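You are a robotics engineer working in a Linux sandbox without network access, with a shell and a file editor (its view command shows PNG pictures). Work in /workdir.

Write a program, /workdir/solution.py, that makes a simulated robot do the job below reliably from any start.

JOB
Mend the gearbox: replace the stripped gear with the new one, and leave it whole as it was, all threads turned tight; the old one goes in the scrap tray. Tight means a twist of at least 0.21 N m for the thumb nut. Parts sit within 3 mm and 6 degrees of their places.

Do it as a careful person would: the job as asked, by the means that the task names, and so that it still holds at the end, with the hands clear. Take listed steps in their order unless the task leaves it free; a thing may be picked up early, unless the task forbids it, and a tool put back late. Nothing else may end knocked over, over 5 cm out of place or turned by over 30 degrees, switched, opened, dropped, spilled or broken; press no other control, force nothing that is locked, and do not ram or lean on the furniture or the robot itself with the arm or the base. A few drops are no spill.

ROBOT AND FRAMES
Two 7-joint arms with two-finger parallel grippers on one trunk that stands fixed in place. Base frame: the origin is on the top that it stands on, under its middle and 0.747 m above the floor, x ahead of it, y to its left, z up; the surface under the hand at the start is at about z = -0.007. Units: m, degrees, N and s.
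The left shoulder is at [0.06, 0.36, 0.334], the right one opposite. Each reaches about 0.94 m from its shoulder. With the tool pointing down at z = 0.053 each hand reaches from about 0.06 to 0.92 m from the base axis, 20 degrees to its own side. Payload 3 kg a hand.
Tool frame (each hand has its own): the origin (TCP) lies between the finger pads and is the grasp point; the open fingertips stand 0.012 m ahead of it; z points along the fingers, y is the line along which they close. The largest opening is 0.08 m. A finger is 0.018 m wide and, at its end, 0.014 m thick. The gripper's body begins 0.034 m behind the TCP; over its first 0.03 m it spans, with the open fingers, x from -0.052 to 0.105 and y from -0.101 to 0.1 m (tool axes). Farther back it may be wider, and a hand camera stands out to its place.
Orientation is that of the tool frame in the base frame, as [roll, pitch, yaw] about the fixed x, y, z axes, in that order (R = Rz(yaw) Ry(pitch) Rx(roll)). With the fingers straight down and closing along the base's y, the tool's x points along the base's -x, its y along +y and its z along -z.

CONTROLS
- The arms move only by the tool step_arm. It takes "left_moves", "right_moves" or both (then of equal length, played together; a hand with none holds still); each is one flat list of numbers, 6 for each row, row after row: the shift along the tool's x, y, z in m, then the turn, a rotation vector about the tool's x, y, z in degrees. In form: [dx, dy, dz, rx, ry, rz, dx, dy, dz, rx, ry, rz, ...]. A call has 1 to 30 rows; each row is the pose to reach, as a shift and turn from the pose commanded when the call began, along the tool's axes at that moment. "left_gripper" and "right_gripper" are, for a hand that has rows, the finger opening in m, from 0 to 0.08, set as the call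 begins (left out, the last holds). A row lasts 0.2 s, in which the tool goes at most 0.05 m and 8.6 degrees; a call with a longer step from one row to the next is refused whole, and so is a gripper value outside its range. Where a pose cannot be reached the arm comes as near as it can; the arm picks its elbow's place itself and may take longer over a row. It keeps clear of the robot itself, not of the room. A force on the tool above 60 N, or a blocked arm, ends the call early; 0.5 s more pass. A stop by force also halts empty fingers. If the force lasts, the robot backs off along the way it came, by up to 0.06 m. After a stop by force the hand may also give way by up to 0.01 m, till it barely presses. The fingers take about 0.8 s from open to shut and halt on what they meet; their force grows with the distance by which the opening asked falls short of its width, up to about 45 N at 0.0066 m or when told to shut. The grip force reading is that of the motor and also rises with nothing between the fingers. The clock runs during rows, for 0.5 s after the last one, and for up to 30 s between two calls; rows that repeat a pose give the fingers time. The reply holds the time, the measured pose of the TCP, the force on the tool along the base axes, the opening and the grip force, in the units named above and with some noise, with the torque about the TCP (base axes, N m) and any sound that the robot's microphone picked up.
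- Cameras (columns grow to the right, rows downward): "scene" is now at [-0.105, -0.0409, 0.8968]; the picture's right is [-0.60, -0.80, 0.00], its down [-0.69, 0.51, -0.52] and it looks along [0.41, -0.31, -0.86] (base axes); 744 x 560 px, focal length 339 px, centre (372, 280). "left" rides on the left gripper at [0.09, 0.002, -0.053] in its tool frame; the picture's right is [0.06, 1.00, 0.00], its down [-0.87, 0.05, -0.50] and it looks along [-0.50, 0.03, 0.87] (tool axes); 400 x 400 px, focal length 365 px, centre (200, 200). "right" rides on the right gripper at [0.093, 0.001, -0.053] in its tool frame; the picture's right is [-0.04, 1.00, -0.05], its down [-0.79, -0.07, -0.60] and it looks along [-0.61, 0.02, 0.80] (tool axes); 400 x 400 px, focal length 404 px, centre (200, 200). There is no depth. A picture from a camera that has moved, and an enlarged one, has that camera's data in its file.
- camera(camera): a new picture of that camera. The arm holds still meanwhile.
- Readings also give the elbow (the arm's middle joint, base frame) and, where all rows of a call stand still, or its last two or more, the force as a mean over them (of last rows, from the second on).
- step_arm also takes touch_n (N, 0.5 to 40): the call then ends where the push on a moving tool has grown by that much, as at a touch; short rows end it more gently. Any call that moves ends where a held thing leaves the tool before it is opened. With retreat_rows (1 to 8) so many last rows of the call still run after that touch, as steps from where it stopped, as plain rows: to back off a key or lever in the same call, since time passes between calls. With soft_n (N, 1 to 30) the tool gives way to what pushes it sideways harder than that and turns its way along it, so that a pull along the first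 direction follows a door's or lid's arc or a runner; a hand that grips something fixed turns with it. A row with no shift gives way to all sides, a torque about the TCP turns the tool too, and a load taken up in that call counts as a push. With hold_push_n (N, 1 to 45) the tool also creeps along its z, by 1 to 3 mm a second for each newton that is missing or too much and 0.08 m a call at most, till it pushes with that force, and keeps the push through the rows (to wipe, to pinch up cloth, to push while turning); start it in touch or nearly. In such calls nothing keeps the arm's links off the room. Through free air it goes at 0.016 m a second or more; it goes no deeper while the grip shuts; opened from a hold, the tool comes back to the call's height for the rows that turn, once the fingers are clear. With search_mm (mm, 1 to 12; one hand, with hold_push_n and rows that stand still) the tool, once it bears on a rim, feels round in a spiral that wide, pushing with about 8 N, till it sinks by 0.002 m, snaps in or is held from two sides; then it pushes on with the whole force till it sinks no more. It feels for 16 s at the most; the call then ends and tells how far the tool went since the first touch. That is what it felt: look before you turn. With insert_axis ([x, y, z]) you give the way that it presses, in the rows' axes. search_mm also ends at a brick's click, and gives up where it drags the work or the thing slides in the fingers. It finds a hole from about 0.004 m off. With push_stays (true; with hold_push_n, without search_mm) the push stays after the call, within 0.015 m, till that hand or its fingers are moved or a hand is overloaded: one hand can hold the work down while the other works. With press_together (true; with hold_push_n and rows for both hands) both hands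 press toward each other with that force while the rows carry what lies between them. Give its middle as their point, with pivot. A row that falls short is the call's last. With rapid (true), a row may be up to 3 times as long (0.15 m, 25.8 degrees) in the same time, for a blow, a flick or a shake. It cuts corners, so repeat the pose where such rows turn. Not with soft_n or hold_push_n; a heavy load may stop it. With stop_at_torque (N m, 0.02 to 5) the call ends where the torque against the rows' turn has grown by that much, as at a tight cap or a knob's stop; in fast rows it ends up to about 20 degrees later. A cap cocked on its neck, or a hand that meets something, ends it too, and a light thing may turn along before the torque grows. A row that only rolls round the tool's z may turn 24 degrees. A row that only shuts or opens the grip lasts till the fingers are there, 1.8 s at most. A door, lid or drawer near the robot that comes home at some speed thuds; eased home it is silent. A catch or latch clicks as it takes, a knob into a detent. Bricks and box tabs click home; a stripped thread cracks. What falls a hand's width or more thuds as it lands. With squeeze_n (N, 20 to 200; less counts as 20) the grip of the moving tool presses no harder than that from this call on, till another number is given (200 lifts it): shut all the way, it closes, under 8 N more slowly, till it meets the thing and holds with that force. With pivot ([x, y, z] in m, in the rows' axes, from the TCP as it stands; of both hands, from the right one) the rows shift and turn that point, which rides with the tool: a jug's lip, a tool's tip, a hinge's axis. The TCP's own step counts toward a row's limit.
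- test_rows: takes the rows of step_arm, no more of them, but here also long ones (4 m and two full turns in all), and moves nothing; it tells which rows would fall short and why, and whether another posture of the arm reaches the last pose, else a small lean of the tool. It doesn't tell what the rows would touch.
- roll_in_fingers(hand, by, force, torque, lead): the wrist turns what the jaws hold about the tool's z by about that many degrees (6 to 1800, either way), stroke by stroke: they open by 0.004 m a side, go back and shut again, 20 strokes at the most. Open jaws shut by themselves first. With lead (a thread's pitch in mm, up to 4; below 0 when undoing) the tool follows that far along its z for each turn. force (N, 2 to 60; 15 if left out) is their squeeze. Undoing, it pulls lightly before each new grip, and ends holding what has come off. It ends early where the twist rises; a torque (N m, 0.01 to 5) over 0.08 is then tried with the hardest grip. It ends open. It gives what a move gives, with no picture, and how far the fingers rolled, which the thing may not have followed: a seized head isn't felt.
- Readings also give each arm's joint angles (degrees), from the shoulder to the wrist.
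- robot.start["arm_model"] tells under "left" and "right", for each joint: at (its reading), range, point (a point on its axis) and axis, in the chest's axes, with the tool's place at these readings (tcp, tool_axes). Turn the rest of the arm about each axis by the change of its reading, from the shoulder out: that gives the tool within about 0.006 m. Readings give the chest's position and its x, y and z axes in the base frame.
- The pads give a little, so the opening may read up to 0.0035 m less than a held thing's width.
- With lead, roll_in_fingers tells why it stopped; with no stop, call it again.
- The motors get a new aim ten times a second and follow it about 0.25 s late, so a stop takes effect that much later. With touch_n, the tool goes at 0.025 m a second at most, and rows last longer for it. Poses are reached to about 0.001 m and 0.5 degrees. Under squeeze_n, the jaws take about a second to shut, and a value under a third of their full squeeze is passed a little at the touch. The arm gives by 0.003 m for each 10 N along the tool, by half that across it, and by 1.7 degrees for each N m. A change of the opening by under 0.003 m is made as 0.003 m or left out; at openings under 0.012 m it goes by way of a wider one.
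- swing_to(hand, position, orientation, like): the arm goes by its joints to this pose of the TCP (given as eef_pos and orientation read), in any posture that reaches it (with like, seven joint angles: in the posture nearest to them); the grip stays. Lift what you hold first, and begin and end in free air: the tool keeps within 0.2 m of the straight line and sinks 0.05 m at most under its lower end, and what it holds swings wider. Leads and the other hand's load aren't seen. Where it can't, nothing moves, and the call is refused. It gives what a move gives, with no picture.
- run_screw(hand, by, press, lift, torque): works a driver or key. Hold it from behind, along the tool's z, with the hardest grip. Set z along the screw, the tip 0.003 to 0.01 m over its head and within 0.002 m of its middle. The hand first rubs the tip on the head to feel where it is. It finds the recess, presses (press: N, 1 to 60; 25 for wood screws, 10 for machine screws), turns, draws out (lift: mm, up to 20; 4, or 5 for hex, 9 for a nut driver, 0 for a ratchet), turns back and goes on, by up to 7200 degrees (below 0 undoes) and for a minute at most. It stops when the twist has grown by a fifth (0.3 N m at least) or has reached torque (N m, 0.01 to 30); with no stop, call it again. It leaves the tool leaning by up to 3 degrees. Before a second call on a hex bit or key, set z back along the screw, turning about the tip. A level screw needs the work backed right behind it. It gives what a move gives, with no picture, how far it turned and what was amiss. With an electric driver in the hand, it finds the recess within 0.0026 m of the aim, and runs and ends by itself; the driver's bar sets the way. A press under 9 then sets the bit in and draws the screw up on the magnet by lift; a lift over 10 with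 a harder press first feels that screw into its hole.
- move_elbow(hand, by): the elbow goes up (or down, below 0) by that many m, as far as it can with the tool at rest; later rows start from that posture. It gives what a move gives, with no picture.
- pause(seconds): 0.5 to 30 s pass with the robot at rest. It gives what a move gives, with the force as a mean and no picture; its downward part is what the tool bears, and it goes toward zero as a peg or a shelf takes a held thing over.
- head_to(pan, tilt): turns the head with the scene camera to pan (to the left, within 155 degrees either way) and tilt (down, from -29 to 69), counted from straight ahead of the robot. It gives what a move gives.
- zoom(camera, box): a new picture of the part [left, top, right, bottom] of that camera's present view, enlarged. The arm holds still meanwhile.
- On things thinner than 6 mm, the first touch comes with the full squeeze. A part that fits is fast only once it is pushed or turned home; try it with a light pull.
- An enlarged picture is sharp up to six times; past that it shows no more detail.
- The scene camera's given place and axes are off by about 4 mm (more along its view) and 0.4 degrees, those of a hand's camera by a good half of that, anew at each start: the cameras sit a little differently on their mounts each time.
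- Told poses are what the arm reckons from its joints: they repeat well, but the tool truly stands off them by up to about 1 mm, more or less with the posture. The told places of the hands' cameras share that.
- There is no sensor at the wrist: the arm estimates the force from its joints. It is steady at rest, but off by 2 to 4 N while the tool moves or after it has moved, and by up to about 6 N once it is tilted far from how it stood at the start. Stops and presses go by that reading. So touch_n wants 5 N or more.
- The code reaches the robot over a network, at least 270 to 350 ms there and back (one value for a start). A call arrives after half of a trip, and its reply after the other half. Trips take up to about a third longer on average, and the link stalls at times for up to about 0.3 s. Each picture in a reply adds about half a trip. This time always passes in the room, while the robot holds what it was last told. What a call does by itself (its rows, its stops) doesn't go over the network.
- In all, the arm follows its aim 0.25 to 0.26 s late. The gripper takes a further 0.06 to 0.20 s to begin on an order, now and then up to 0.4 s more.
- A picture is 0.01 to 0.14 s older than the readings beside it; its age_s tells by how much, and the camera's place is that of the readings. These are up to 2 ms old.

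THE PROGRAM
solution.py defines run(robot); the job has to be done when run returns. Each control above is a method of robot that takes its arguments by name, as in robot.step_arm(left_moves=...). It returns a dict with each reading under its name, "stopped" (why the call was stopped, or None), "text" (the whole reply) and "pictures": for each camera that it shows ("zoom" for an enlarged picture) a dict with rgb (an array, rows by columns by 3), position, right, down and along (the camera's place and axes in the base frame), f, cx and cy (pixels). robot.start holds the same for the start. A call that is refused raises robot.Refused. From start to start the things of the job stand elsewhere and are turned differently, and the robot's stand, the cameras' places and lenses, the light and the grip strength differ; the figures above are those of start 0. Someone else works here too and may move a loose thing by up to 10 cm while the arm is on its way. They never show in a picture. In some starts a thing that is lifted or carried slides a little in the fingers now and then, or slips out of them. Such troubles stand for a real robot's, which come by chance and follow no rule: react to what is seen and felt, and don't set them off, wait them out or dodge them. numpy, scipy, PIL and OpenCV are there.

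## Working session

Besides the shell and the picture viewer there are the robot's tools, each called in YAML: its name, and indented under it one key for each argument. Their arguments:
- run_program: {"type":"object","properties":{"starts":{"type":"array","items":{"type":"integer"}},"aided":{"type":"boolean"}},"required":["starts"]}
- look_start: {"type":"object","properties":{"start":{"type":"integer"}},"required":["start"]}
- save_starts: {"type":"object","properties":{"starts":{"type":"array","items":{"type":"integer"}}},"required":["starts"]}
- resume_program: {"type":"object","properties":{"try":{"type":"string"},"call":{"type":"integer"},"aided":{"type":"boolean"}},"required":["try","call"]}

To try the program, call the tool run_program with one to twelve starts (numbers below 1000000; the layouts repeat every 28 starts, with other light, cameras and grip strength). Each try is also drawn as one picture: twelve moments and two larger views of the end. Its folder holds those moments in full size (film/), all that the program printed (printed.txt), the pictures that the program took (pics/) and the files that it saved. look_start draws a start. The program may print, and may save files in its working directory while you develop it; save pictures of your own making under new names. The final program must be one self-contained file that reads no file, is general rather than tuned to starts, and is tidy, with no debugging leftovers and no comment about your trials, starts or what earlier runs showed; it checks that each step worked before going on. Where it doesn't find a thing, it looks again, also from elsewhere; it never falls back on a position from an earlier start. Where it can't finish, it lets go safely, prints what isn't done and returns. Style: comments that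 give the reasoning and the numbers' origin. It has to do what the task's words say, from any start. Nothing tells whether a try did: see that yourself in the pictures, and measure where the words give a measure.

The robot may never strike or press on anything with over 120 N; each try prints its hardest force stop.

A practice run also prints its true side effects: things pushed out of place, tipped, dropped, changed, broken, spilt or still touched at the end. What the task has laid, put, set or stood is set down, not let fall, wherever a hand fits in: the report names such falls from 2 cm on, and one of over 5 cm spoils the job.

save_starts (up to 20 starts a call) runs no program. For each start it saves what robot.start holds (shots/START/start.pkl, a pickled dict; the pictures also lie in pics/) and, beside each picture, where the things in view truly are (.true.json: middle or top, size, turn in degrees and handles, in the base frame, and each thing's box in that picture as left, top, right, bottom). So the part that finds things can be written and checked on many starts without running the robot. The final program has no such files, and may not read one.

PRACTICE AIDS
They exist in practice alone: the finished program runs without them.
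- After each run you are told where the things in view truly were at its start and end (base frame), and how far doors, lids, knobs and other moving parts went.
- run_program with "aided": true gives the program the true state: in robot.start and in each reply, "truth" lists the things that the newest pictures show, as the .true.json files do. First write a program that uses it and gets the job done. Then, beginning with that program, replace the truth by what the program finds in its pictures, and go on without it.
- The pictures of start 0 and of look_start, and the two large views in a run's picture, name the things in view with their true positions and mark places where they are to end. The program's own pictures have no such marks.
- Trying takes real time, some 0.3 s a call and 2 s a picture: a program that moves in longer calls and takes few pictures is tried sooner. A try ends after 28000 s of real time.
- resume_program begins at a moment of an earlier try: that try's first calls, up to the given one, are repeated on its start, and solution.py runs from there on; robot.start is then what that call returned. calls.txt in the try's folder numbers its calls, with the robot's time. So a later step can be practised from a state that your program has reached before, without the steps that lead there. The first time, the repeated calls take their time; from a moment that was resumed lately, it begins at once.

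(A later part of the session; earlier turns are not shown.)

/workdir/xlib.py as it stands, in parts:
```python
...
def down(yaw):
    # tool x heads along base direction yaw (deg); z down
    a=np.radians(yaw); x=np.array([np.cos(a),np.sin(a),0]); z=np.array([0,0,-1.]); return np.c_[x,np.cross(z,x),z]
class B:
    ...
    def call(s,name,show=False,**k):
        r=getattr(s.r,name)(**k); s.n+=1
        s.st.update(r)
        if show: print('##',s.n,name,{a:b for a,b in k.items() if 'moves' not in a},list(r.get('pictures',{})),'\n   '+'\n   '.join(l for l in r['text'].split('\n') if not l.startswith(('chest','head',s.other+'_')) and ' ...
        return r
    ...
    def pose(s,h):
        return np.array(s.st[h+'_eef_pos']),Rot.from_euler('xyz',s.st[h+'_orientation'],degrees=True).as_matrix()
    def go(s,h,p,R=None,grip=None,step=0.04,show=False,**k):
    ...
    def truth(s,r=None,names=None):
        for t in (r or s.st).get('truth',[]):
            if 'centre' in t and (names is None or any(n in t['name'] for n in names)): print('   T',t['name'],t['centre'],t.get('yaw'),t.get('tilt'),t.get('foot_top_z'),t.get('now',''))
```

View /workdir/v/a.png

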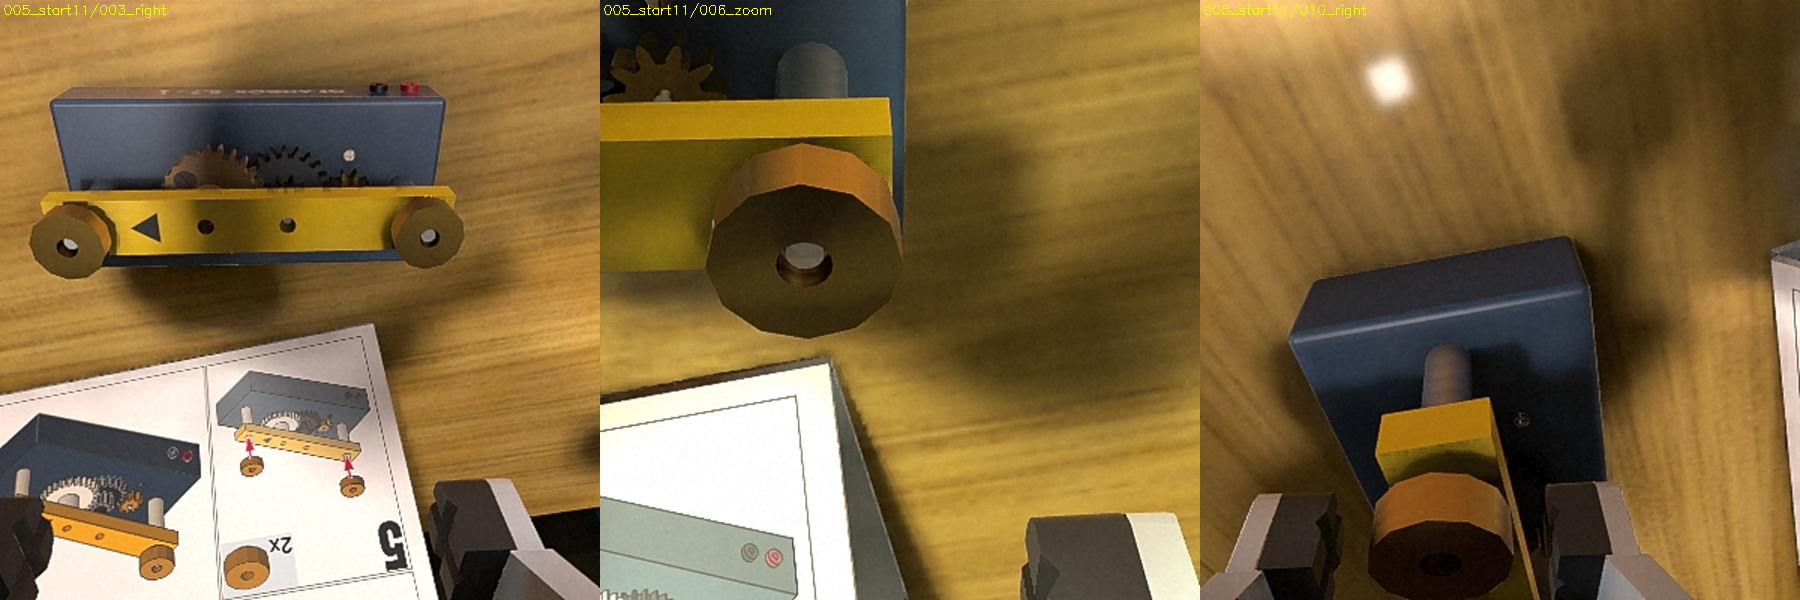

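View /workdir/runs/005_start11/film.png

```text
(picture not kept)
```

```bash
cd /workdir; cat >> xlib.py <<'E'
    def line(s,h,tag,names=()):
        d=s.st
        o=f"{s.n} {tag} t{d['t']} {d[h+'_eef_pos']} {d[h+'_orientation']} F{d[h+'_ft_force']} M{d[h+'_ft_torque']} o{d[h+'_opening']} g{d[h+'_grasp_force']} {d['stopped'] or ''}"
        for t in d.get('truth',[]):
            if 'centre' in t and any(n in t['name'] for n in names): o+=f" |{t['name'][-4:]} {t['centre']} {t.get('yaw')} {t.get('tilt')}"
        print(o.replace(', ',','))
E
cat > e2.py <<'E'
def run(robot):
    b=B(robot); h='right'
    nut=np.array([0.425,-0.25,0.090]); R=down(174)
    b.go(h,[0.42,-0.32,0.25],R)
    b.go(h,nut+[0,0,0.04],down(84),grip=0.04,show=True)
    b.go(h,nut+[0,0,-0.001],down(84),step=0.01); b.line(h,'down')
    b.go(h,nut+[0,0,-0.001],down(84),step=0.01); b.line(h,'fix')
    b.rows(h,np.zeros((1,6)),grip=0.0,squeeze_n=30)
    for i in range(24):
        rows=np.zeros((9,6)); rows[1:,5]=-np.arange(1,9)*22.5
        if i==0: rows=np.zeros((21,6)); rows[1:,5]=-np.arange(1,21)*9
        b.rows(h,rows,grip=0.0,show=i<2); b.line(h,'turn',['nut'])
        z0=b.st[h+'_eef_pos'][2]
        b.rows(h,[[0,0,-0.002,0,0,0]],show=False); b.line(h,'pull',['hous'])
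        if b.st[h+'_eef_pos'][2]-z0>0.0017 and i>6: break
        b.rows(h,[[0,0,0.002-0.00055,0,0,0]],show=False)
        rows=np.zeros((9,6)); rows[1:,5]=np.arange(1,9)*22.5
        b.rows(h,rows,grip=0.038,show=i<1); b.line(h,'back')
    r=b.call('camera',camera='right'); b.truth(r)
E
cat xlib.py e2.py > solution.py
```

```text
(no output)
```

run_program:
  starts: [11]
  aided: true

```text
start 11: the program ran to its end; ended at 152 s after 68 calls; force stops 0; side effects: drive nut is still touched; picture: runs/006_start11/film.png
truly, at the start (base frame, m): gearbox housing middle [0.418, -0.32, 0.043], turned -96.0 degrees; step gear middle [0.419, -0.306, 0.048], turned -96.0 degrees; new gear middle [0.422, -0.649, 0.009], turned 94.0 degrees; gear bridge middle [0.418, -0.32, 0.069], turned -96.0 degrees; thumb nut middle [0.425, -0.25, 0.082], turned -96.0 degrees; thumb nut middle [0.411, -0.391, 0.085], turned -76.0 degrees; stripped gear middle [0.416, -0.34, 0.052], turned -96.0 degrees; scrap tray top [0.315, -0.654, 0.003], turned 16.0 degrees; gearbox leaflet middle [0.644, -0.461, 0.134], turned -84.0 degrees; scrap tray middle [0.315, -0.654, 0.013], turned 16.0 degrees; wheel motor middle [0.345, 0.183, 0.025], turned -86.0 degrees
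truly, at the end (base frame, m): gearbox housing middle [0.418, -0.32, 0.043], turned -96.0 degrees; step gear middle [0.42, -0.306, 0.048], turned -96.0 degrees; new gear middle [0.422, -0.649, 0.009], turned 94.0 degrees; gear bridge middle [0.419, -0.32, 0.069], turned -96.0 degrees; thumb nut middle [0.425, -0.25, 0.092], turned -119.0 degrees; thumb nut middle [0.411, -0.39, 0.085], turned -76.0 degrees; stripped gear middle [0.416, -0.34, 0.052], turned -96.0 degrees; gearbox leaflet middle [0.644, -0.461, 0.134], turned -84.0 degrees; control board middle [0.245, 0.094, 0.01], turned -84.0 degrees; scrap tray middle [0.315, -0.654, 0.013], turned 16.0 degrees; wheel motor middle [0.345, 0.183, 0.025], turned -86.0 degrees
9.9,0.1,-95.6] F[-0.9,4.7,-2.7] M[0.09,-0.18,0.36] o0.0255 g25.9  |sing [0.418,-0.32,0.043] -96.0 0
53 back t119.1 [0.4254,-0.2492,0.0971] [-179.7,-0.1,83.7] F[-1.9,1.4,-0.8] M[-0.12,-0.17,0.1] o0.0385 g0.0 
54 turn t122.7 [0.4243,-0.2488,0.0974] [179.7,0.0,-95.4] F[-3.5,1.9,0.7] M[0.15,-0.21,0.11] o0.0255 g25.9  | nut [0.425,-0.249,0.09] 62.0 0 | nut [0.411,-0.39,0.085] -76.0 0
55 pull t123.8 [0.4245,-0.2488,0.0974] [179.7,0.0,-95.5] F[-2.7,2.7,-2.3] M[0.13,-0.24,0.12] o0.0255 g25.7  |sing [0.418,-0.32,0.043] -96.0 0
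57 back t128.1 [0.4249,-0.2497,0.0976] [-179.9,0.1,83.9] F[-2.0,-0.1,0.4] M[0.05,-0.17,0.16] o0.0385 g0.0 
58 turn t131.8 [0.4244,-0.2487,0.0981] [179.9,0.1,-95.6] F[-3.2,6.0,0.3] M[-0.08,-0.1,0.09] o0.0255 g25.9  | nut [0.425,-0.249,0.09] -118.0 0 | nut [0.411,-0.39,0.085] -76.0 0
59 pull t132.9 [0.4245,-0.2488,0.0982] [179.9,0.1,-95.7] F[-1.9,6.0,-2.8] M[-0.05,-0.13,0.08] o0.0255 g26.1  |sing [0.418,-0.32,0.043] -96.0 0
61 back t137.5 [0.4249,-0.2495,0.0983] [-179.9,0.1,83.7] F[-1.7,0.6,-0.2] M[0.01,-0.08,0.07] o0.0385 g0.1 
62 turn t140.8 [0.4248,-0.2493,0.0986] [179.7,-0.1,-96.0] F[-1.1,0.5,-0.5] M[0.09,-0.06,0.07] o0.0255 g25.9  | nut [0.425,-0.25,0.091] 62.0 0 | nut [0.411,-0.39,0.085] -76.0 0
63 pull t141.9 [0.4245,-0.2494,0.0997] [179.7,-0.1,-96.1] F[-1.0,0.6,-1.5] M[0.02,-0.1,0.07] o0.0255 g25.9  |sing [0.418,-0.32,0.043] -96.0 0
65 back t146.0 [0.4246,-0.2494,0.0988] [179.8,0.0,83.5] F[-2.5,1.9,0.9] M[-0.14,-0.21,0.13] o0.0385 g0.1 
66 turn t149.7 [0.4245,-0.2493,0.0988] [179.9,0.0,-95.9] F[-1.6,0.1,-0.1] M[-0.02,-0.18,0.11] o0.0255 g26.0  | nut [0.425,-0.25,0.091] -119.0 0 | nut [0.411,-0.39,0.085] -76.0 0
67 pull t150.8 [0.4244,-0.2494,0.1006] [179.9,0.0,-96.1] F[-0.8,0.1,-0.8] M[0.03,-0.05,0.06] o0.0255 g26.2  |sing [0.418,-0.32,0.043] -96.0 0
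   T gearbox housing [0.418, -0.32, 0.043] -96.0 0 [-0.001, 0.087] 
   T step gear [0.42, -0.306, 0.048] -96.0 0 [0.034, 0.062] 
   T new gear [0.422, -0.649, 0.009] 94.0 0 [-0.001, 0.019] 
   T gear bridge [0.419, -0.32, 0.069] -96.0 0 [0.064, 0.075] 
   T thumb nut [0.425, -0.25, 0.092] -119.0 0 [0.085, 0.1] 
   T thumb nut [0.411, -0.39, 0.085] -76.0 0 [0.077, 0.092] 
   T stripped gear [0.416, -0.34, 0.052] -96.0 0 [0.043, 0.062] 
   T gearbox leaflet [0.644, -0.461, 0.134] -84.0 0 [-0.001, 0.268] 
   T control board [0.245, 0.094, 0.01] -84.0 0 [-0.001, 0.021] 
   T scrap tray [0.315, -0.654, 0.013] 16.0 0 [-0.001, 0.027] 
   T wheel motor [0.345, 0.183, 0.025] -86.0 0 [0.003, 0.047]
```

```bash
cd /workdir; cat runs/006*/printed.txt | cut -c1-200 | head -100
```

```text
## 2 step_arm {'right_gripper': 0.04} [] 
   t: 5.2
   right_eef_pos: [0.4253, -0.2503, 0.1301]
   right_orientation: [-180.0, 0.1, 84.0]
   right_ft_force: [-1.1, 0.3, 0.9]
   right_ft_torque: [-0.04, -0.22, 0.14]
   right_opening: 0.04
   right_grasp_force: 0.0
   right_joint angles: [-23.9, -4.8, 42.4, 159.6, 7.5, 24.2, 107.5]
   right joints allow a turn about the tool's z of: [10.0, -320.0]
3 down t7.2 [0.4253,-0.2506,0.0886] [179.9,-0.2,83.8] F[-2.1,0.6,0.0] M[0.05,-0.22,0.2] o0.04 g0.0 
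4 fix t8.3 [0.4242,-0.2501,0.09] [179.9,-0.1,83.8] F[-1.7,0.4,-0.3] M[0.06,-0.2,0.14] o0.04 g0.1 
## 5 step_arm {'squeeze_n': 30, 'right_gripper': 0.0} [] 
   t: 10.2
   right_eef_pos: [0.4243, -0.2499, 0.0897]
   right_orientation: [-180.0, 0.0, 84.3]
   right_ft_force: [-2.1, 1.2, 0.8]
   right_mean force: [-1.63, 1.37, 0.63]
   right_ft_torque: [-0.04, -0.21, 0.11]
   right_opening: 0.0272
   right_grasp_force: 24.8
   right_joint angles: [-11.5, 5.0, 26.5, 159.3, -7.9, 16.3, 118.2]
   right joints allow a turn about the tool's z of: [0.0, -360.0]
## 6 step_arm {'right_gripper': 0.0} [] 
   t: 15.2
   right_eef_pos: [0.4245, -0.2491, 0.0901]
   right_orientation: [179.9, -0.3, -95.7]
   right_ft_force: [-7.8, -0.4, 7.0]
   right_ft_torque: [-0.06, -0.27, 0.12]
   right_opening: 0.0255
   right_grasp_force: 25.7
   right_joint angles: [-36.0, 7.2, 48.7, 158.7, -18.8, 17.7, -53.9]
   right joints allow a turn about the tool's z of: [180.0, -190.0]
6 turn t15.2 [0.4245,-0.2491,0.0901] [179.9,-0.3,-95.7] F[-7.8,-0.4,7.0] M[-0.06,-0.27,0.12] o0.0255 g25.7  | nut [0.425,-0.25,0.083] 61.0 0 | nut [0.411,-0.391,0.085] -76.0 0
7 pull t16.5 [0.4249,-0.2491,0.0901] [179.9,-0.2,-95.8] F[-2.4,3.2,-4.9] M[-0.12,-0.18,0.12] o0.0255 g26.6  |sing [0.418,-0.32,0.043] -96.0 0
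## 9 step_arm {'right_gripper': 0.038} [] 
   t: 20.6
   right_eef_pos: [0.4246, -0.25, 0.09]
   right_orientation: [-180.0, 0.2, 83.9]
   right_ft_force: [-1.8, 0.6, -0.9]
   right_ft_torque: [0.06, -0.27, 0.16]
   right_opening: 0.0385
   right_grasp_force: 0.0
   right_joint angles: [-7.4, 4.8, 22.6, 159.3, -7.0, 16.5, 117.9]
   right joints allow a turn about the tool's z of: [0.0, -360.0]
9 back t20.6 [0.4246,-0.25,0.09] [-180.0,0.2,83.9] F[-1.8,0.6,-0.9] M[0.06,-0.27,0.16] o0.0385 g0.0 
## 10 step_arm {'right_gripper': 0.0} [] 
   t: 23.9
   right_eef_pos: [0.4249, -0.2487, 0.0904]
   right_orientation: [179.9, 0.0, -95.6]
   right_ft_force: [-0.1, 4.5, -0.6]
   right_ft_torque: [-0.12, -0.13, 0.22]
   right_opening: 0.0255
   right_grasp_force: 26.1
   right_joint angles: [-32.8, 6.7, 45.9, 158.9, -16.4, 17.2, -55.8]
   right joints allow a turn about the tool's z of: [180.0, -190.0]
10 turn t23.9 [0.4249,-0.2487,0.0904] [179.9,0.0,-95.6] F[-0.1,4.5,-0.6] M[-0.12,-0.13,0.22] o0.0255 g26.1  | nut [0.425,-0.25,0.083] -119.0 0 | nut [0.411,-0.391,0.085] -76.0 0
11 pull t25.2 [0.4239,-0.2489,0.091] [179.9,0.0,-95.7] F[-3.9,4.7,-3.3] M[-0.04,-0.41,0.1] o0.0255 g26.3  |sing [0.418,-0.32,0.043] -96.0 0
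13 back t30.0 [0.4247,-0.2497,0.0904] [179.8,-0.1,83.8] F[-1.8,0.3,-0.3] M[0.02,-0.24,0.09] o0.0385 g0.0 
14 turn t33.9 [0.4243,-0.2489,0.0913] [179.8,0.0,-95.7] F[-5.2,2.4,1.2] M[-0.04,-0.19,0.16] o0.0255 g26.6  | nut [0.425,-0.25,0.084] 62.0 0 | nut [0.411,-0.391,0.085] -76.0 0
15 pull t35.0 [0.4247,-0.2489,0.0913] [179.8,0.0,-95.8] F[-2.7,4.2,-3.9] M[-0.11,-0.24,0.2] o0.0255 g26.0  |sing [0.418,-0.32,0.043] -96.0 0
17 back t39.0 [0.4248,-0.2501,0.092] [-179.8,0.0,83.8] F[-1.3,0.3,-2.0] M[-0.11,-0.14,0.22] o0.0385 g0.0 
18 turn t42.5 [0.4247,-0.2486,0.0925] [180.0,-0.1,-95.6] F[-2.3,2.7,3.9] M[0.04,-0.29,0.28] o0.0255 g26.1  | nut [0.425,-0.25,0.084] -118.0 0 | nut [0.411,-0.391,0.085] -76.0 0
19 pull t43.5 [0.4238,-0.2486,0.0925] [180.0,0.0,-95.6] F[-0.6,3.8,-3.5] M[0.04,-0.29,0.24] o0.0255 g25.9  |sing [0.417,-0.32,0.043] -95.0 0
21 back t47.5 [0.4244,-0.2496,0.0922] [180.0,0.2,83.5] F[-2.4,0.5,-0.4] M[-0.01,-0.37,0.12] o0.0385 g0.0 
22 turn t51.2 [0.4242,-0.249,0.0926] [179.8,0.0,-95.9] F[-5.8,2.3,2.1] M[-0.01,-0.14,-0.01] o0.0255 g25.8  | nut [0.425,-0.25,0.085] 61.0 0 | nut [0.411,-0.391,0.085] -76.0 0
23 pull t52.4 [0.4247,-0.249,0.0926] [179.8,0.0,-96.1] F[-2.5,3.3,-4.1] M[-0.03,-0.16,0.07] o0.0255 g25.5  |sing [0.418,-0.32,0.043] -96.0 0
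25 back t56.5 [0.4244,-0.2493,0.0925] [179.7,0.0,83.7] F[-2.2,1.8,0.1] M[-0.05,-0.08,0.17] o0.0385 g0.0 
26 turn t60.0 [0.4247,-0.249,0.0936] [179.8,-0.2,-95.5] F[-4.6,-0.5,4.3] M[0.01,-0.21,0.19] o0.0255 g25.7  | nut [0.425,-0.249,0.086] -118.0 0 | nut [0.411,-0.39,0.085] -76.0 0
27 pull t61.2 [0.4247,-0.249,0.0936] [179.8,-0.2,-95.7] F[-1.0,1.0,-4.2] M[0.0,-0.22,0.19] o0.0255 g26.4  |sing [0.418,-0.32,0.043] -96.0 0
29 back t65.2 [0.4244,-0.2497,0.0935] [-179.9,0.2,83.6] F[-2.1,0.1,-0.3] M[0.13,-0.24,0.12] o0.0385 g0.1 
30 turn t68.7 [0.4245,-0.2486,0.0939] [179.9,0.1,-95.6] F[-5.5,5.0,4.9] M[0.0,-0.22,0.12] o0.0255 g26.2  | nut [0.425,-0.249,0.086] 62.0 0 | nut [0.411,-0.39,0.085] -76.0 0
31 pull t69.8 [0.4244,-0.2487,0.094] [179.9,0.2,-95.6] F[-0.8,6.0,-3.9] M[-0.01,-0.25,0.11] o0.0255 g25.9  |sing [0.418,-0.32,0.043] -96.0 0
33 back t74.2 [0.4246,-0.2496,0.0944] [-180.0,0.2,83.7] F[-1.4,1.0,-0.2] M[-0.03,-0.17,0.21] o0.0385 g0.1 
34 turn t77.7 [0.4246,-0.2488,0.0945] [179.8,0.1,-95.6] F[-4.6,4.2,5.6] M[0.01,-0.17,0.17] o0.0255 g25.4  | nut [0.425,-0.249,0.087] -118.0 0 | nut [0.411,-0.39,0.085] -76.0 0
35 pull t78.8 [0.4246,-0.2489,0.0947] [179.8,0.1,-95.6] F[-1.1,4.6,-3.0] M[0.06,-0.17,0.18] o0.0255 g26.1  |sing [0.418,-0.32,0.043] -96.0 0
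37 back t83.4 [0.4246,-0.2499,0.0947] [-179.8,0.1,83.7] F[-1.9,0.4,-0.2] M[0.09,-0.2,0.1] o0.0385 g0.0 
38 turn t87.0 [0.4245,-0.2488,0.0952] [179.9,0.0,-95.5] F[-4.4,6.1,4.0] M[-0.15,-0.12,0.18] o0.0255 g25.8  | nut [0.425,-0.249,0.087] 63.0 0 | nut [0.411,-0.39,0.085] -76.0 0
39 pull t88.1 [0.4245,-0.2489,0.0953] [179.9,0.0,-95.5] F[-1.5,6.6,-3.1] M[-0.14,-0.17,0.22] o0.0255 g25.6  |sing [0.418,-0.32,0.043] -96.0 0
41 back t92.6 [0.4246,-0.2495,0.0953] [179.8,0.2,83.9] F[-1.7,0.5,-0.1] M[0.12,-0.21,0.14] o0.0385 g0.1 
42 turn t96.2 [0.4246,-0.2491,0.0955] [179.7,0.0,-95.9] F[-1.2,2.0,-0.1] M[-0.02,0.12,0.19] o0.0255 g25.9  | nut [0.425,-0.249,0.088] -118.0 0 | nut [0.411,-0.39,0.085] -76.0 0
43 pull t97.3 [0.4246,-0.2491,0.0955] [179.7,0.0,-96.0] F[0.2,1.2,-3.7] M[-0.02,0.1,0.2] o0.0255 g26.1  |sing [0.418,-0.32,0.043] -96.0 0
45 back t101.6 [0.4252,-0.2491,0.0962] [-179.9,0.3,83.8] F[-2.1,-0.2,-0.5] M[0.05,-0.36,0.1] o0.0385 g0.1 
46 turn t105.0 [0.4246,-0.2492,0.0961] [179.9,0.2,-95.9] F[-1.6,0.6,-0.1] M[0.07,-0.15,0.15] o0.0255 g25.8  | nut [0.425,-0.249,0.088] 61.0 0 | nut [0.411,-0.39,0.085] -76.0 0
47 pull t106.1 [0.4246,-0.2492,0.0961] [179.9,0.2,-95.9] F[-0.3,0.7,-3.9] M[0.07,-0.17,0.18] o0.0255 g26.1  |sing [0.418,-0.32,0.043] -96.0 0
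49 back t110.1 [0.4248,-0.2497,0.0965] [180.0,0.3,83.7] F[-1.8,0.1,-1.0] M[-0.03,-0.17,0.2] o0.0385 g0.0 
50 turn t113.6 [0.4247,-0.2487,0.0968] [179.9,0.1,-95.7] F[-0.2,3.9,0.1] M[0.11,-0.12,0.33] o0.0255 g26.2  | nut [0.425,-0.249,0.089] -118.0 0 | nut [0.411,-0.39,0.085] -76.0 0
51 pull t114.7 [0.4242,-0.2487,0.0968] [179.9,0.1,-95.6] F[-0.9,4.7,-2.7] M[0.09,-0.18,0.36] o0.0255 g25.9  |sing [0.418,-0.32,0.043] -96.0 0
53 back t119.1 [0.4254,-0.2492,0.0971] [-179.7,-0.1,83.7] F[-1.9,1.4,-0.8] M[-0.12,-0.17,0.1] o0.0385 g0.0 
54 turn t122.7 [0.4243,-0.2488,0.0974] [179.7,0.0,-95.4] F[-3.5,1.9,0.7] M[0.15,-0.21,0.11] o0.0255 g25.9  | nut [0.425,-0.249,0.09] 62.0 0 | nut [0.411,-0.39,0.085] -76.0 0
55 pull t123.8 [0.4245,-0.2488,0.0974] [179.7,0.0,-95.5] F[-2.7,2.7,-2.3] M[0.13,-0.24,0.12] o0.0255 g25.7  |sing [0.418,-0.32,0.043] -96.0 0
57 back t128.1 [0.4249,-0.2497,0.0976] [-179.9,0.1,83.9] F[-2.0,-0.1,0.4] M[0.05,-0.17,0.16] o0.0385 g0.0 
58 turn t131.8 [0.4244,-0.2487,0.0981] [179.9,0.1,-95.6] F[-3.2,6.0,0.3] M[-0.08,-0.1,0.09] o0.0255 g25.9  | nut [0.425,-0.249,0.09] -118.0 0 | nut [0.411,-0.39,0.085] -76.0 0
59 pull t132.9 [0.4245,-0.2488,0.0982] [179.9,0.1,-95.7] F[-1.9,6.0,-2.8] M[-0.05,-0.13,0.08] o0.0255 g26.1  |sing [0.418,-0.32,0.043] -96.0 0
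61 back t137.5 [0.4249,-0.2495,0.0983] [-179.9,0.1,83.7] F[-1.7,0.6,-0.2] M[0.01,-0.08,0.07] o0.0385 g0.1 
62 turn t140.8 [0.4248,-0.2493,0.0986] [179.7,-0.1,-96.0] F[-1.1,0.5,-0.5] M[0.09,-0.06,0.07] o0.0255 g25.9  | nut [0.425,-0.25,0.091] 62.0 0 | nut [0.411,-0.39,0.085] -76.0 0
63 pull t141.9 [0.4245,-0.2494,0.0997] [179.7,-0.1,-96.1] F[-1.0,0.6,-1.5] M[0.02,-0.1,0.07] o0.0255 g25.9  |sing [0.418,-0.32,0.043] -96.0 0
65 back t146.0 [0.4246,-0.2494,0.0988] [179.8,0.0,83.5] F[-2.5,1.9,0.9] M[-0.14,-0.21,0.13] o0.0385 g0.1 
66 turn t149.7 [0.4245,-0.2493,0.0988] [179.9,0.0,-95.9] F[-1.6,0.1,-0.1] M[-0.02,-0.18,0.11] o0.0255 g26.0  | nut [0.425,-0.25,0.091] -119.0 0 | nut [0.411,-0.39,0.085] -76.0 0
67 pull t150.8 [0.4244,-0.2494,0.1006] [179.9,0.0,-96.1] F[-0.8,0.1,-0.8] M[0.03,-0.05,0.06] o0.0255 g26.2  |sing [0.418,-0.32,0.043] -96.0 0
```

```bash
cd /workdir; cat >> xlib.py <<'E'
import builtins
_f=open('log.txt','w')
def print(*a,**k): builtins.print(*a,file=_f,flush=True,**k)
E
cat > e3.py <<'E'
def run(robot):
    b=B(robot); h='right'
    b.call('pause',seconds=0.5); b.line(h,'start')
    b.rows(h,[[0,0,-0.01,0,0,0],[0,0,-0.02,0,0,0]],show=False); b.line(h,'up',['nut'])
    for i in range(3): b.call('pause',seconds=1); b.line(h,'pause')
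    for i in range(3): b.rows(h,np.zeros((1,6)),show=False); b.line(h,'zero')
    for i in range(4): b.rows(h,[[0.0003,0,0,0,0,0]],show=False); b.line(h,'x+.3')
    for i in range(4): b.rows(h,[[-0.0003,0,0,0,0,0]],show=False); b.line(h,'x-.3')
    b.call('camera',camera='right')
    b.rows(h,[[0,0,0.012,0,0,0]],show=False); b.line(h,'dn')
    b.rows(h,[[0,0,0.001*i,0,0,0] for i in range(1,14)],touch_n=5,show=True); b.line(h,'touch',['nut'])
    for i in range(18):
        rows=np.zeros((9,6)); rows[1:,5]=np.arange(1,9)*22.5
        if i>=13: rows=np.zeros((30,6)); rows[1:,5]=np.arange(1,30)*180/29
        p0,R0=b.pose(h)
        r=b.rows(h,rows,grip=0.0,show=i>=14,stop_at_torque=0.2); b.line(h,'turn',['nut'])
        if r['stopped'] and i>12: break
        a=Rot.from_matrix(R0.T@b.pose(h)[1]).as_rotvec(degrees=True)[2]%360
        rows=np.zeros((10,6)); rows[1:9,5]=-np.arange(1,9)*a/8; rows[9]=[0,0,0.00057,0,0,-a]
        b.rows(h,rows,grip=0.036,show=False); b.line(h,'back')
    b.call('pause',True,seconds=2)
    b.rows(h,np.zeros((6,6)))
    b.line(h,'end',['nut','hous'])
E
cat xlib.py e3.py > solution.py
```

```text
(no output)
```

resume_program:
  try: "runs/006_start11"
  call: 67
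  aided: true

```text
start 11: the program ran to its end; ended at 317 s after 54 calls; force stops 0; side effects: drive nut is still touched; picture: runs/007_start11/film.png
truly, at the start (base frame, m): gearbox housing middle [0.418, -0.32, 0.043], turned -96.0 degrees; step gear middle [0.419, -0.306, 0.048], turned -96.0 degrees; new gear middle [0.422, -0.649, 0.009], turned 94.0 degrees; gear bridge middle [0.418, -0.32, 0.069], turned -96.0 degrees; thumb nut middle [0.425, -0.25, 0.082], turned -96.0 degrees; thumb nut middle [0.411, -0.391, 0.085], turned -76.0 degrees; stripped gear middle [0.416, -0.34, 0.052], turned -96.0 degrees; scrap tray top [0.315, -0.654, 0.003], turned 16.0 degrees; gearbox leaflet middle [0.644, -0.461, 0.134], turned -84.0 degrees; scrap tray middle [0.315, -0.654, 0.013], turned 16.0 degrees; wheel motor middle [0.345, 0.183, 0.025], turned -86.0 degrees
truly, at the end (base frame, m): gearbox housing middle [0.418, -0.32, 0.043], turned -96.0 degrees; step gear middle [0.42, -0.306, 0.048], turned -96.0 degrees; new gear middle [0.422, -0.649, 0.009], turned 94.0 degrees; gear bridge middle [0.419, -0.32, 0.069], turned -96.0 degrees; thumb nut middle [0.425, -0.249, 0.083], turned -47.0 degrees; thumb nut middle [0.411, -0.39, 0.085], turned -76.0 degrees; stripped gear middle [0.416, -0.34, 0.052], turned -96.0 degrees; motor pinion middle [0.422, -0.275, 0.038], turned to -0.0 degrees (shut 0.0, open 360.0); gearbox leaflet middle [0.644, -0.461, 0.134], turned -84.0 degrees; control board middle [0.245, 0.094, 0.01], turned -84.0 degrees; scrap tray middle [0.315, -0.654, 0.013], turned 16.0 degrees; wheel motor middle [0.345, 0.183, 0.025], turned -86.0 degrees
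truly, parts that move: motor pinion turns from 0 (shut) to 360 (open) degrees: -0 at the start, -0 to -0 on the way, -0 at the end
```

```bash
cd /workdir; ls runs/007*; cat runs/007*/log.txt | cut -c1-165 | grep -v back
```

```text
calls.txt
film
film.png
log.txt
pics
printed.txt
solution.py
1 start t152.2 [0.4247,-0.2495,0.1006] [179.9,0.0,-96.1] F[-0.9,-0.1,-0.9] M[0.04,-0.06,0.06] o0.0255 g26.1 
2 up t153.4 [0.4246,-0.2496,0.1207] [179.9,0.0,-96.1] F[-0.2,1.4,-1.7] M[-0.11,0.08,0.0] o0.0255 g26.4  | nut [0.425,-0.25,0.113] -119.0 0 | nut [0.411,-0.39,0.085] 
3 pause t155.3 [0.4247,-0.2495,0.1206] [179.9,0.0,-96.1] F[-0.2,1.5,-1.6] M[-0.13,0.08,0.0] o0.0255 g26.4 
4 pause t157.3 [0.4247,-0.2495,0.1206] [179.9,0.0,-96.1] F[-0.2,1.3,-1.5] M[-0.1,0.08,-0.01] o0.0255 g26.3 
5 pause t159.2 [0.4247,-0.2495,0.1206] [179.9,0.0,-96.1] F[-0.1,1.2,-1.5] M[-0.1,0.09,0.0] o0.0255 g26.5 
6 zero t160.3 [0.4247,-0.2495,0.1206] [179.9,0.0,-96.1] F[-0.2,1.4,-1.5] M[-0.11,0.09,0.0] o0.0255 g26.2 
7 zero t161.4 [0.4247,-0.2495,0.1206] [179.9,0.0,-96.1] F[-0.2,1.4,-1.6] M[-0.12,0.08,0.0] o0.0255 g26.2 
8 zero t162.6 [0.4247,-0.2495,0.1206] [179.9,0.0,-96.1] F[-0.1,1.2,-1.6] M[-0.11,0.09,-0.01] o0.0255 g25.4 
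9 x+.3 t163.7 [0.4247,-0.2495,0.1206] [179.9,0.0,-96.1] F[-0.1,1.2,-1.6] M[-0.1,0.09,-0.01] o0.0255 g26.7 
10 x+.3 t164.7 [0.4247,-0.2495,0.1206] [179.9,0.0,-96.1] F[-0.3,1.4,-1.4] M[-0.12,0.07,0.0] o0.0255 g26.3 
11 x+.3 t165.9 [0.4248,-0.2495,0.1206] [179.9,0.0,-96.1] F[-0.2,1.3,-1.6] M[-0.11,0.08,0.0] o0.0255 g26.2 
12 x+.3 t167.0 [0.4242,-0.2505,0.1205] [179.9,0.0,-96.1] F[-0.5,1.5,-1.4] M[-0.13,0.06,0.1] o0.0255 g25.9 
13 x-.3 t168.1 [0.4242,-0.2505,0.1204] [179.9,0.0,-96.1] F[-0.5,1.4,-1.2] M[-0.13,0.06,0.09] o0.0255 g26.0 
14 x-.3 t169.3 [0.4242,-0.2505,0.1204] [179.9,0.0,-96.1] F[-0.5,1.5,-1.3] M[-0.14,0.05,0.1] o0.0255 g26.3 
15 x-.3 t170.4 [0.4246,-0.2496,0.1203] [179.9,0.0,-96.1] F[-0.3,1.3,-1.9] M[-0.13,0.06,0.13] o0.0255 g26.0 
16 x-.3 t171.5 [0.4246,-0.2497,0.1204] [179.9,0.0,-96.1] F[-0.3,1.4,-1.9] M[-0.14,0.06,0.13] o0.0255 g27.0 
18 dn t173.1 [0.4249,-0.2495,0.1091] [-180.0,0.0,-96.0] F[-2.2,0.2,0.3] M[-0.04,-0.24,0.13] o0.0255 g26.1 
## 19 step_arm {'touch_n': 5} [] 
   t: 176.4
   right_eef_pos: [0.4251, -0.2492, 0.0986]
   right_orientation: [179.9, 0.0, -96.0]
   right_ft_force: [-1.8, 1.1, 0.8]
   right_ft_torque: [0.04, -0.18, 0.12]
   right_opening: 0.0255
   right_grasp_force: 25.9
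   right_joint angles: [2.2, 2.8, 14.1, 159.4, -2.0, 17.9, -65.7]
   right joints allow a turn about the tool's z of: [180.0, -140.0]
   stopped in row 12 (right hand): the force on the tool changed by as much as was asked; the commanded pose now lies on the row's line, as far along as the tool got
19 touch t176.4 [0.4251,-0.2492,0.0986] [179.9,0.0,-96.0] F[-1.8,1.1,0.8] M[0.04,-0.18,0.12] o0.0255 g25.9 stopped in row 12 (right hand): the force on the tool chan
20 turn t179.9 [0.425,-0.2489,0.0981] [-179.9,0.1,84.6] F[-1.6,2.6,-2.9] M[-0.1,-0.16,0.23] o0.0255 g26.6  | nut [0.425,-0.25,0.09] 62.0 0 | nut [0.411,-0.39,0.085] 
22 turn t186.3 [0.425,-0.2489,0.0976] [-179.7,0.1,83.2] F[0.6,2.7,0.1] M[0.08,-0.04,0.14] o0.0255 g24.9  | nut [0.425,-0.25,0.089] -119.0 0 | nut [0.411,-0.39,0.085]
24 turn t194.2 [0.4248,-0.2489,0.0969] [-179.8,0.1,83.5] F[0.2,3.5,0.3] M[0.01,-0.19,0.11] o0.0255 g25.6  | nut [0.425,-0.25,0.089] 61.0 0 | nut [0.411,-0.39,0.085] 
26 turn t201.8 [0.4248,-0.249,0.0963] [-179.9,0.0,84.4] F[-1.8,0.2,-0.6] M[-0.05,-0.26,0.18] o0.0255 g24.8  | nut [0.425,-0.249,0.088] -119.0 0 | nut [0.411,-0.39,0.
28 turn t207.4 [0.4244,-0.2497,0.0963] [179.9,0.1,-122.3] F[-1.8,0.6,-0.4] M[0.02,-0.14,0.14] o0.0255 g25.3 stopped in row 4 (right hand): the torque grew by the amo
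30 turn t214.3 [0.4244,-0.2492,0.0954] [180.0,-0.1,84.1] F[-0.5,-0.2,0.1] M[0.08,-0.01,0.16] o0.027 g25.9  | nut [0.425,-0.249,0.088] 35.0 0 | nut [0.411,-0.39,0.085
32 turn t221.9 [0.4244,-0.2488,0.0946] [179.9,-0.1,83.6] F[-0.6,2.9,-0.9] M[0.14,-0.23,0.08] o0.0272 g25.1  | nut [0.425,-0.249,0.087] -146.0 0 | nut [0.411,-0.39,0.
34 turn t229.1 [0.4244,-0.2487,0.094] [180.0,-0.1,83.8] F[-2.3,6.1,-1.5] M[-0.06,-0.05,0.25] o0.027 g26.4  | nut [0.425,-0.249,0.086] 34.0 0 | nut [0.411,-0.39,0.085
36 turn t235.9 [0.4246,-0.2486,0.0935] [-179.9,0.1,84.2] F[0.5,3.0,-0.8] M[0.2,-0.04,0.17] o0.027 g25.4  | nut [0.425,-0.249,0.086] -147.0 0 | nut [0.411,-0.39,0.085
38 turn t241.4 [0.4242,-0.2495,0.0935] [179.9,0.0,-112.1] F[-2.2,1.3,-0.7] M[0.02,-0.22,0.08] o0.027 g24.9 stopped in row 4 (right hand): the torque grew by the amou
40 turn t248.8 [0.4245,-0.2492,0.0925] [-179.9,0.0,148.1] F[0.2,1.0,-0.3] M[0.0,0.03,0.23] o0.0255 g26.3 stopped in row 7 (right hand): the torque grew by the amount
42 turn t254.8 [0.4247,-0.2491,0.0919] [179.8,-0.1,-159.2] F[-2.5,-0.2,-0.4] M[0.12,-0.2,0.13] o0.0272 g25.6 stopped in row 5 (right hand): the torque grew by the am
44 turn t261.4 [0.4247,-0.2495,0.091] [179.9,-0.2,164.5] F[-1.6,-0.4,-0.5] M[0.05,-0.19,0.07] o0.0255 g26.6 stopped in row 7 (right hand): the torque grew by the amo
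46 turn t273.8 [0.4241,-0.2491,0.0897] [-179.9,-0.3,84.0] F[-1.3,1.0,-1.6] M[-0.04,-0.16,0.11] o0.0255 g26.1  | nut [0.425,-0.249,0.084] 107.0 0 | nut [0.411,-0.39,0
## 48 step_arm {'stop_at_torque': 0.2, 'right_gripper': 0.0} [] 
   t: 285.0
   right_eef_pos: [0.4243, -0.2492, 0.0894]
   right_orientation: [-179.9, -0.3, 83.6]
   right_ft_force: [0.2, 1.5, -1.8]
   right_ft_torque: [-0.1, 0.21, 0.19]
   right_opening: 0.0255
   right_grasp_force: 25.6
   right_joint angles: [19.6, 4.5, -2.4, 159.4, 1.8, 16.0, 111.8]
   right joints allow a turn about the tool's z of: [10.0, -330.0]
48 turn t285.0 [0.4243,-0.2492,0.0894] [-179.9,-0.3,83.6] F[0.2,1.5,-1.8] M[-0.1,0.21,0.19] o0.0255 g25.6  | nut [0.425,-0.249,0.084] -74.0 0 | nut [0.411,-0.39,0.08
## 50 step_arm {'stop_at_torque': 0.2, 'right_gripper': 0.0} [] 
   t: 297.3
   right_eef_pos: [0.4244, -0.2489, 0.0885]
   right_orientation: [180.0, -0.2, 83.7]
   right_ft_force: [-1.3, 1.8, 0.3]
   right_ft_torque: [0.11, -0.19, 0.27]
   right_opening: 0.0255
   right_grasp_force: 25.8
   right_joint angles: [20.5, 4.7, -3.2, 159.4, 1.7, 15.8, 111.9]
   right joints allow a turn about the tool's z of: [10.0, -330.0]
50 turn t297.3 [0.4244,-0.2489,0.0885] [180.0,-0.2,83.7] F[-1.3,1.8,0.3] M[0.11,-0.19,0.27] o0.0255 g25.8  | nut [0.425,-0.249,0.083] 106.0 0 | nut [0.411,-0.39,0.08
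## 52 step_arm {'stop_at_torque': 0.2, 'right_gripper': 0.0} [] 
   t: 311.8
   right_eef_pos: [0.4244, -0.2488, 0.0884]
   right_orientation: [-179.9, -0.3, 109.9]
   right_ft_force: [-2.6, 1.7, -0.4]
   right_ft_torque: [-0.09, -0.35, 0.23]
   right_opening: 0.0255
   right_grasp_force: 25.7
   right_joint angles: [18.7, 4.8, -1.6, 159.3, 1.6, 16.1, 85.7]
   right joints allow a turn about the tool's z of: [30.0, -300.0]
   stopped in row 27 (right hand): the torque grew by the amount asked; the commanded pose is now the measured one
52 turn t311.8 [0.4244,-0.2488,0.0884] [-179.9,-0.3,109.9] F[-2.6,1.7,-0.4] M[-0.09,-0.35,0.23] o0.0255 g25.7 stopped in row 27 (right hand): the torque grew by the 
## 53 pause {'seconds': 2} [] 
   t: 314.6
   right_eef_pos: [0.4244, -0.2488, 0.0884]
   right_orientation: [-179.9, -0.3, 109.9]
   right_ft_force: [-1.9, 1.8, -0.7]
   right_mean force: [-1.99, 1.74, -0.71]
   right_ft_torque: [-0.09, -0.32, 0.23]
   right_opening: 0.0255
   right_grasp_force: 26.0
   right_joint angles: [18.7, 4.8, -1.6, 159.3, 1.6, 16.1, 85.7]
## 54 step_arm {} [] 
   t: 316.7
   right_eef_pos: [0.4244, -0.2488, 0.0884]
   right_orientation: [-179.9, -0.3, 110.0]
   right_ft_force: [-1.9, 1.7, -0.8]
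   right_mean force: [-1.92, 1.71, -0.73]
   right_ft_torque: [-0.1, -0.33, 0.23]
   right_opening: 0.0255
   right_grasp_force: 25.7
   right_joint angles: [18.7, 4.8, -1.6, 159.3, 1.6, 16.1, 85.7]
   right joints allow a turn about the tool's z of: [30.0, -300.0]
54 end t316.7 [0.4244,-0.2488,0.0884] [-179.9,-0.3,110.0] F[-1.9,1.7,-0.8] M[-0.1,-0.33,0.23] o0.0255 g25.7  |sing [0.418,-0.32,0.043] -96.0 0 | nut [0.425,-0.249,0.
```

```bash
cd /workdir; cat > e4.py <<'E'
def run(robot):
    b=B(robot); h='right'
    T=b.st['truth']; H=[t for t in T if t['name']=='gearbox housing'][0]
    N=min([t for t in T if t['name']=='thumb nut'],key=lambda t:t['centre'][2])
    nut=np.array(N['centre'][:2]+[N['foot_top_z'][1]])
    y=H['yaw']+30*round((180-H['yaw'])/30)
    b.go(h,[0.40,-0.32,0.27],down(180))
    b.go(h,nut+[0,0,0.04],down(y),grip=0.04)
    b.go(h,nut+[0,0,-0.001],down(y),step=0.01); b.line(h,'down')
    b.rows(h,np.zeros((1,6)),grip=0.0,squeeze_n=200,show=False)
    def ln(tag):
        d=b.st;n=min([t for t in d['truth'] if t['name']=='thumb nut'],key=lambda t:np.linalg.norm(t['centre']-nut)); H=[t for t in d['truth'] if t['name']=='gearbox housing'][0]
        print(tag,d[h+'_orientation'][2],'M',d[h+'_ft_torque'][2],'F',d[h+'_ft_force'],'o',d[h+'_opening'],d[h+'_grasp_force'],'nut',n['yaw'],'H',H['yaw'],[l for l in d['text'].split('\n') if 'ound' in l or 'hear' in l])
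    ln('grip')
    for i in range(8): b.rows(h,[[0,0,0,0,0,-3]],show=False); ln('un')
    for i in range(26): b.rows(h,[[0,0,0,0,0,3]],show=False); ln('on')
E
cat xlib.py e4.py > solution.py
```

```text
(no output)
```

run_program:
  starts: [11,19,26]
  aided: true

```text
start 11: the program ran to its end; ended at 46 s after 38 calls; force stops 0; side effects: drive nut is still touched; picture: runs/008_start11/film.png
truly, at the start (base frame, m): gearbox housing middle [0.418, -0.32, 0.043], turned -96.0 degrees; step gear middle [0.419, -0.306, 0.048], turned -96.0 degrees; new gear middle [0.422, -0.649, 0.009], turned 94.0 degrees; gear bridge middle [0.418, -0.32, 0.069], turned -96.0 degrees; thumb nut middle [0.425, -0.25, 0.082], turned -96.0 degrees; thumb nut middle [0.411, -0.391, 0.085], turned -76.0 degrees; stripped gear middle [0.416, -0.34, 0.052], turned -96.0 degrees; scrap tray top [0.315, -0.654, 0.003], turned 16.0 degrees; gearbox leaflet middle [0.644, -0.461, 0.134], turned -84.0 degrees; scrap tray middle [0.315, -0.654, 0.013], turned 16.0 degrees; wheel motor middle [0.345, 0.183, 0.025], turned -86.0 degrees
truly, at the end (base frame, m): gearbox housing middle [0.41, -0.319, 0.043], turned -104.0 degrees; step gear middle [0.413, -0.305, 0.048], turned -104.0 degrees; new gear middle [0.422, -0.649, 0.009], turned 94.0 degrees; gear bridge middle [0.409, -0.319, 0.069], turned -104.0 degrees; thumb nut middle [0.426, -0.25, 0.082], turned -125.0 degrees; thumb nut middle [0.393, -0.388, 0.085], turned -84.0 degrees; stripped gear middle [0.405, -0.339, 0.052], turned -103.0 degrees; motor pinion middle [0.42, -0.276, 0.038], turned to 0.0 degrees (shut 0.0, open 360.0); gearbox leaflet middle [0.644, -0.461, 0.134],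 turned -84.0 degrees; control board middle [0.245, 0.094, 0.01], turned -84.0 degrees; scrap tray middle [0.315, -0.654, 0.013], turned 16.0 degrees; wheel motor middle [0.345, 0.183, 0.025], turned -86.0 degrees
truly, parts that move: motor pinion turns from 0 (shut) to 360 (open) degrees: 0 at the start, 0 to 0 on the way, 0 at the end

start 19: the program ran to its end; ended at 42 s after 38 calls; force stops 0; side effects: drive nut is still touched; picture: runs/008_start19/film.png
truly, at the start (base frame, m): gearbox housing middle [0.444, -0.257, 0.042], turned -62.0 degrees; step gear middle [0.437, -0.244, 0.047], turned -62.0 degrees; new gear middle [0.317, -0.359, 0.007], turned 137.0 degrees; gear bridge middle [0.444, -0.257, 0.07], turned -62.0 degrees; thumb nut middle [0.409, -0.192, 0.084], turned -76.0 degrees; thumb nut middle [0.479, -0.323, 0.083], turned -62.0 degrees; stripped gear middle [0.454, -0.275, 0.052], turned -62.0 degrees; scrap tray top [0.32, -0.629, 0.001], turned -89.0 degrees; scrap tray middle [0.32, -0.629, 0.012], turned -89.0 degrees; gearbox leaflet middle [0.668, -0.385, 0.134], turned -87.0 degrees; control board middle [0.306, 0.206, 0.006], turned -96.0 degrees
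truly, at the end (base frame, m): gearbox housing middle [0.444, -0.257, 0.042], turned -62.0 degrees; step gear middle [0.437, -0.244, 0.047], turned -62.0 degrees; new gear middle [0.317, -0.359, 0.007], turned 137.0 degrees; gear bridge middle [0.444, -0.257, 0.07], turned -62.0 degrees; thumb nut middle [0.409, -0.192, 0.084], turned -76.0 degrees; thumb nut middle [0.479, -0.323, 0.083], turned -82.0 degrees; stripped gear middle [0.454, -0.275, 0.052], turned -62.0 degrees; gearbox leaflet middle [0.668, -0.385, 0.134], turned -87.0 degrees; scrap tray middle [0.32, -0.629, 0.012], turned -89.0 degrees; control board middle [0.306, 0.206, 0.006], turned -96.0 degrees

start 26: the program ran to its end; ended at 45 s after 38 calls; force stops 0; side effects: drive nut is still touched; picture: runs/008_start26/film.png
truly, at the start (base frame, m): gearbox housing middle [0.401, -0.275, 0.036], turned -97.0 degrees; step gear middle [0.402, -0.26, 0.041], turned -97.0 degrees; new gear middle [0.218, -0.327, 0.0], turned -16.0 degrees; gear bridge middle [0.401, -0.275, 0.063], turned -97.0 degrees; thumb nut middle [0.41, -0.202, 0.076], turned -97.0 degrees; thumb nut middle [0.391, -0.348, 0.077], turned 37.0 degrees; stripped gear middle [0.398, -0.296, 0.045], turned -97.0 degrees; gearbox leaflet middle [0.604, -0.361, 0.123], turned -82.0 degrees; motor pinion middle [0.406, -0.229, 0.03], turned to -0.0 degrees (shut 0.0, open 360.0); scrap tray middle [0.24, -0.544, 0.003], turned 8.0 degrees
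truly, at the end (base frame, m): gearbox housing middle [0.371, -0.264, 0.036], turned -122.0 degrees; step gear middle [0.379, -0.252, 0.041], turned -122.0 degrees; new gear middle [0.218, -0.327, 0.0], turned -16.0 degrees; gear bridge middle [0.371, -0.264, 0.063], turned -122.0 degrees; thumb nut middle [0.41, -0.202, 0.076], turned -128.0 degrees; thumb nut middle [0.332, -0.327, 0.077], turned 12.0 degrees; stripped gear middle [0.36, -0.282, 0.045], turned -122.0 degrees; motor pinion middle [0.396, -0.225, 0.03], turned to -0.0 degrees (shut 0.0, open 360.0); gearbox leaflet middle [0.604, -0.361, 0.123], turned -82.0 degrees; scrap tray middle [0.24, -0.544, 0.003], turned 8.0 degrees
truly, parts that move: motor pinion turns from 0 (shut) to 360 (open) degrees: -0 at the start, -0 to -0 on the way, -0 at the end
```

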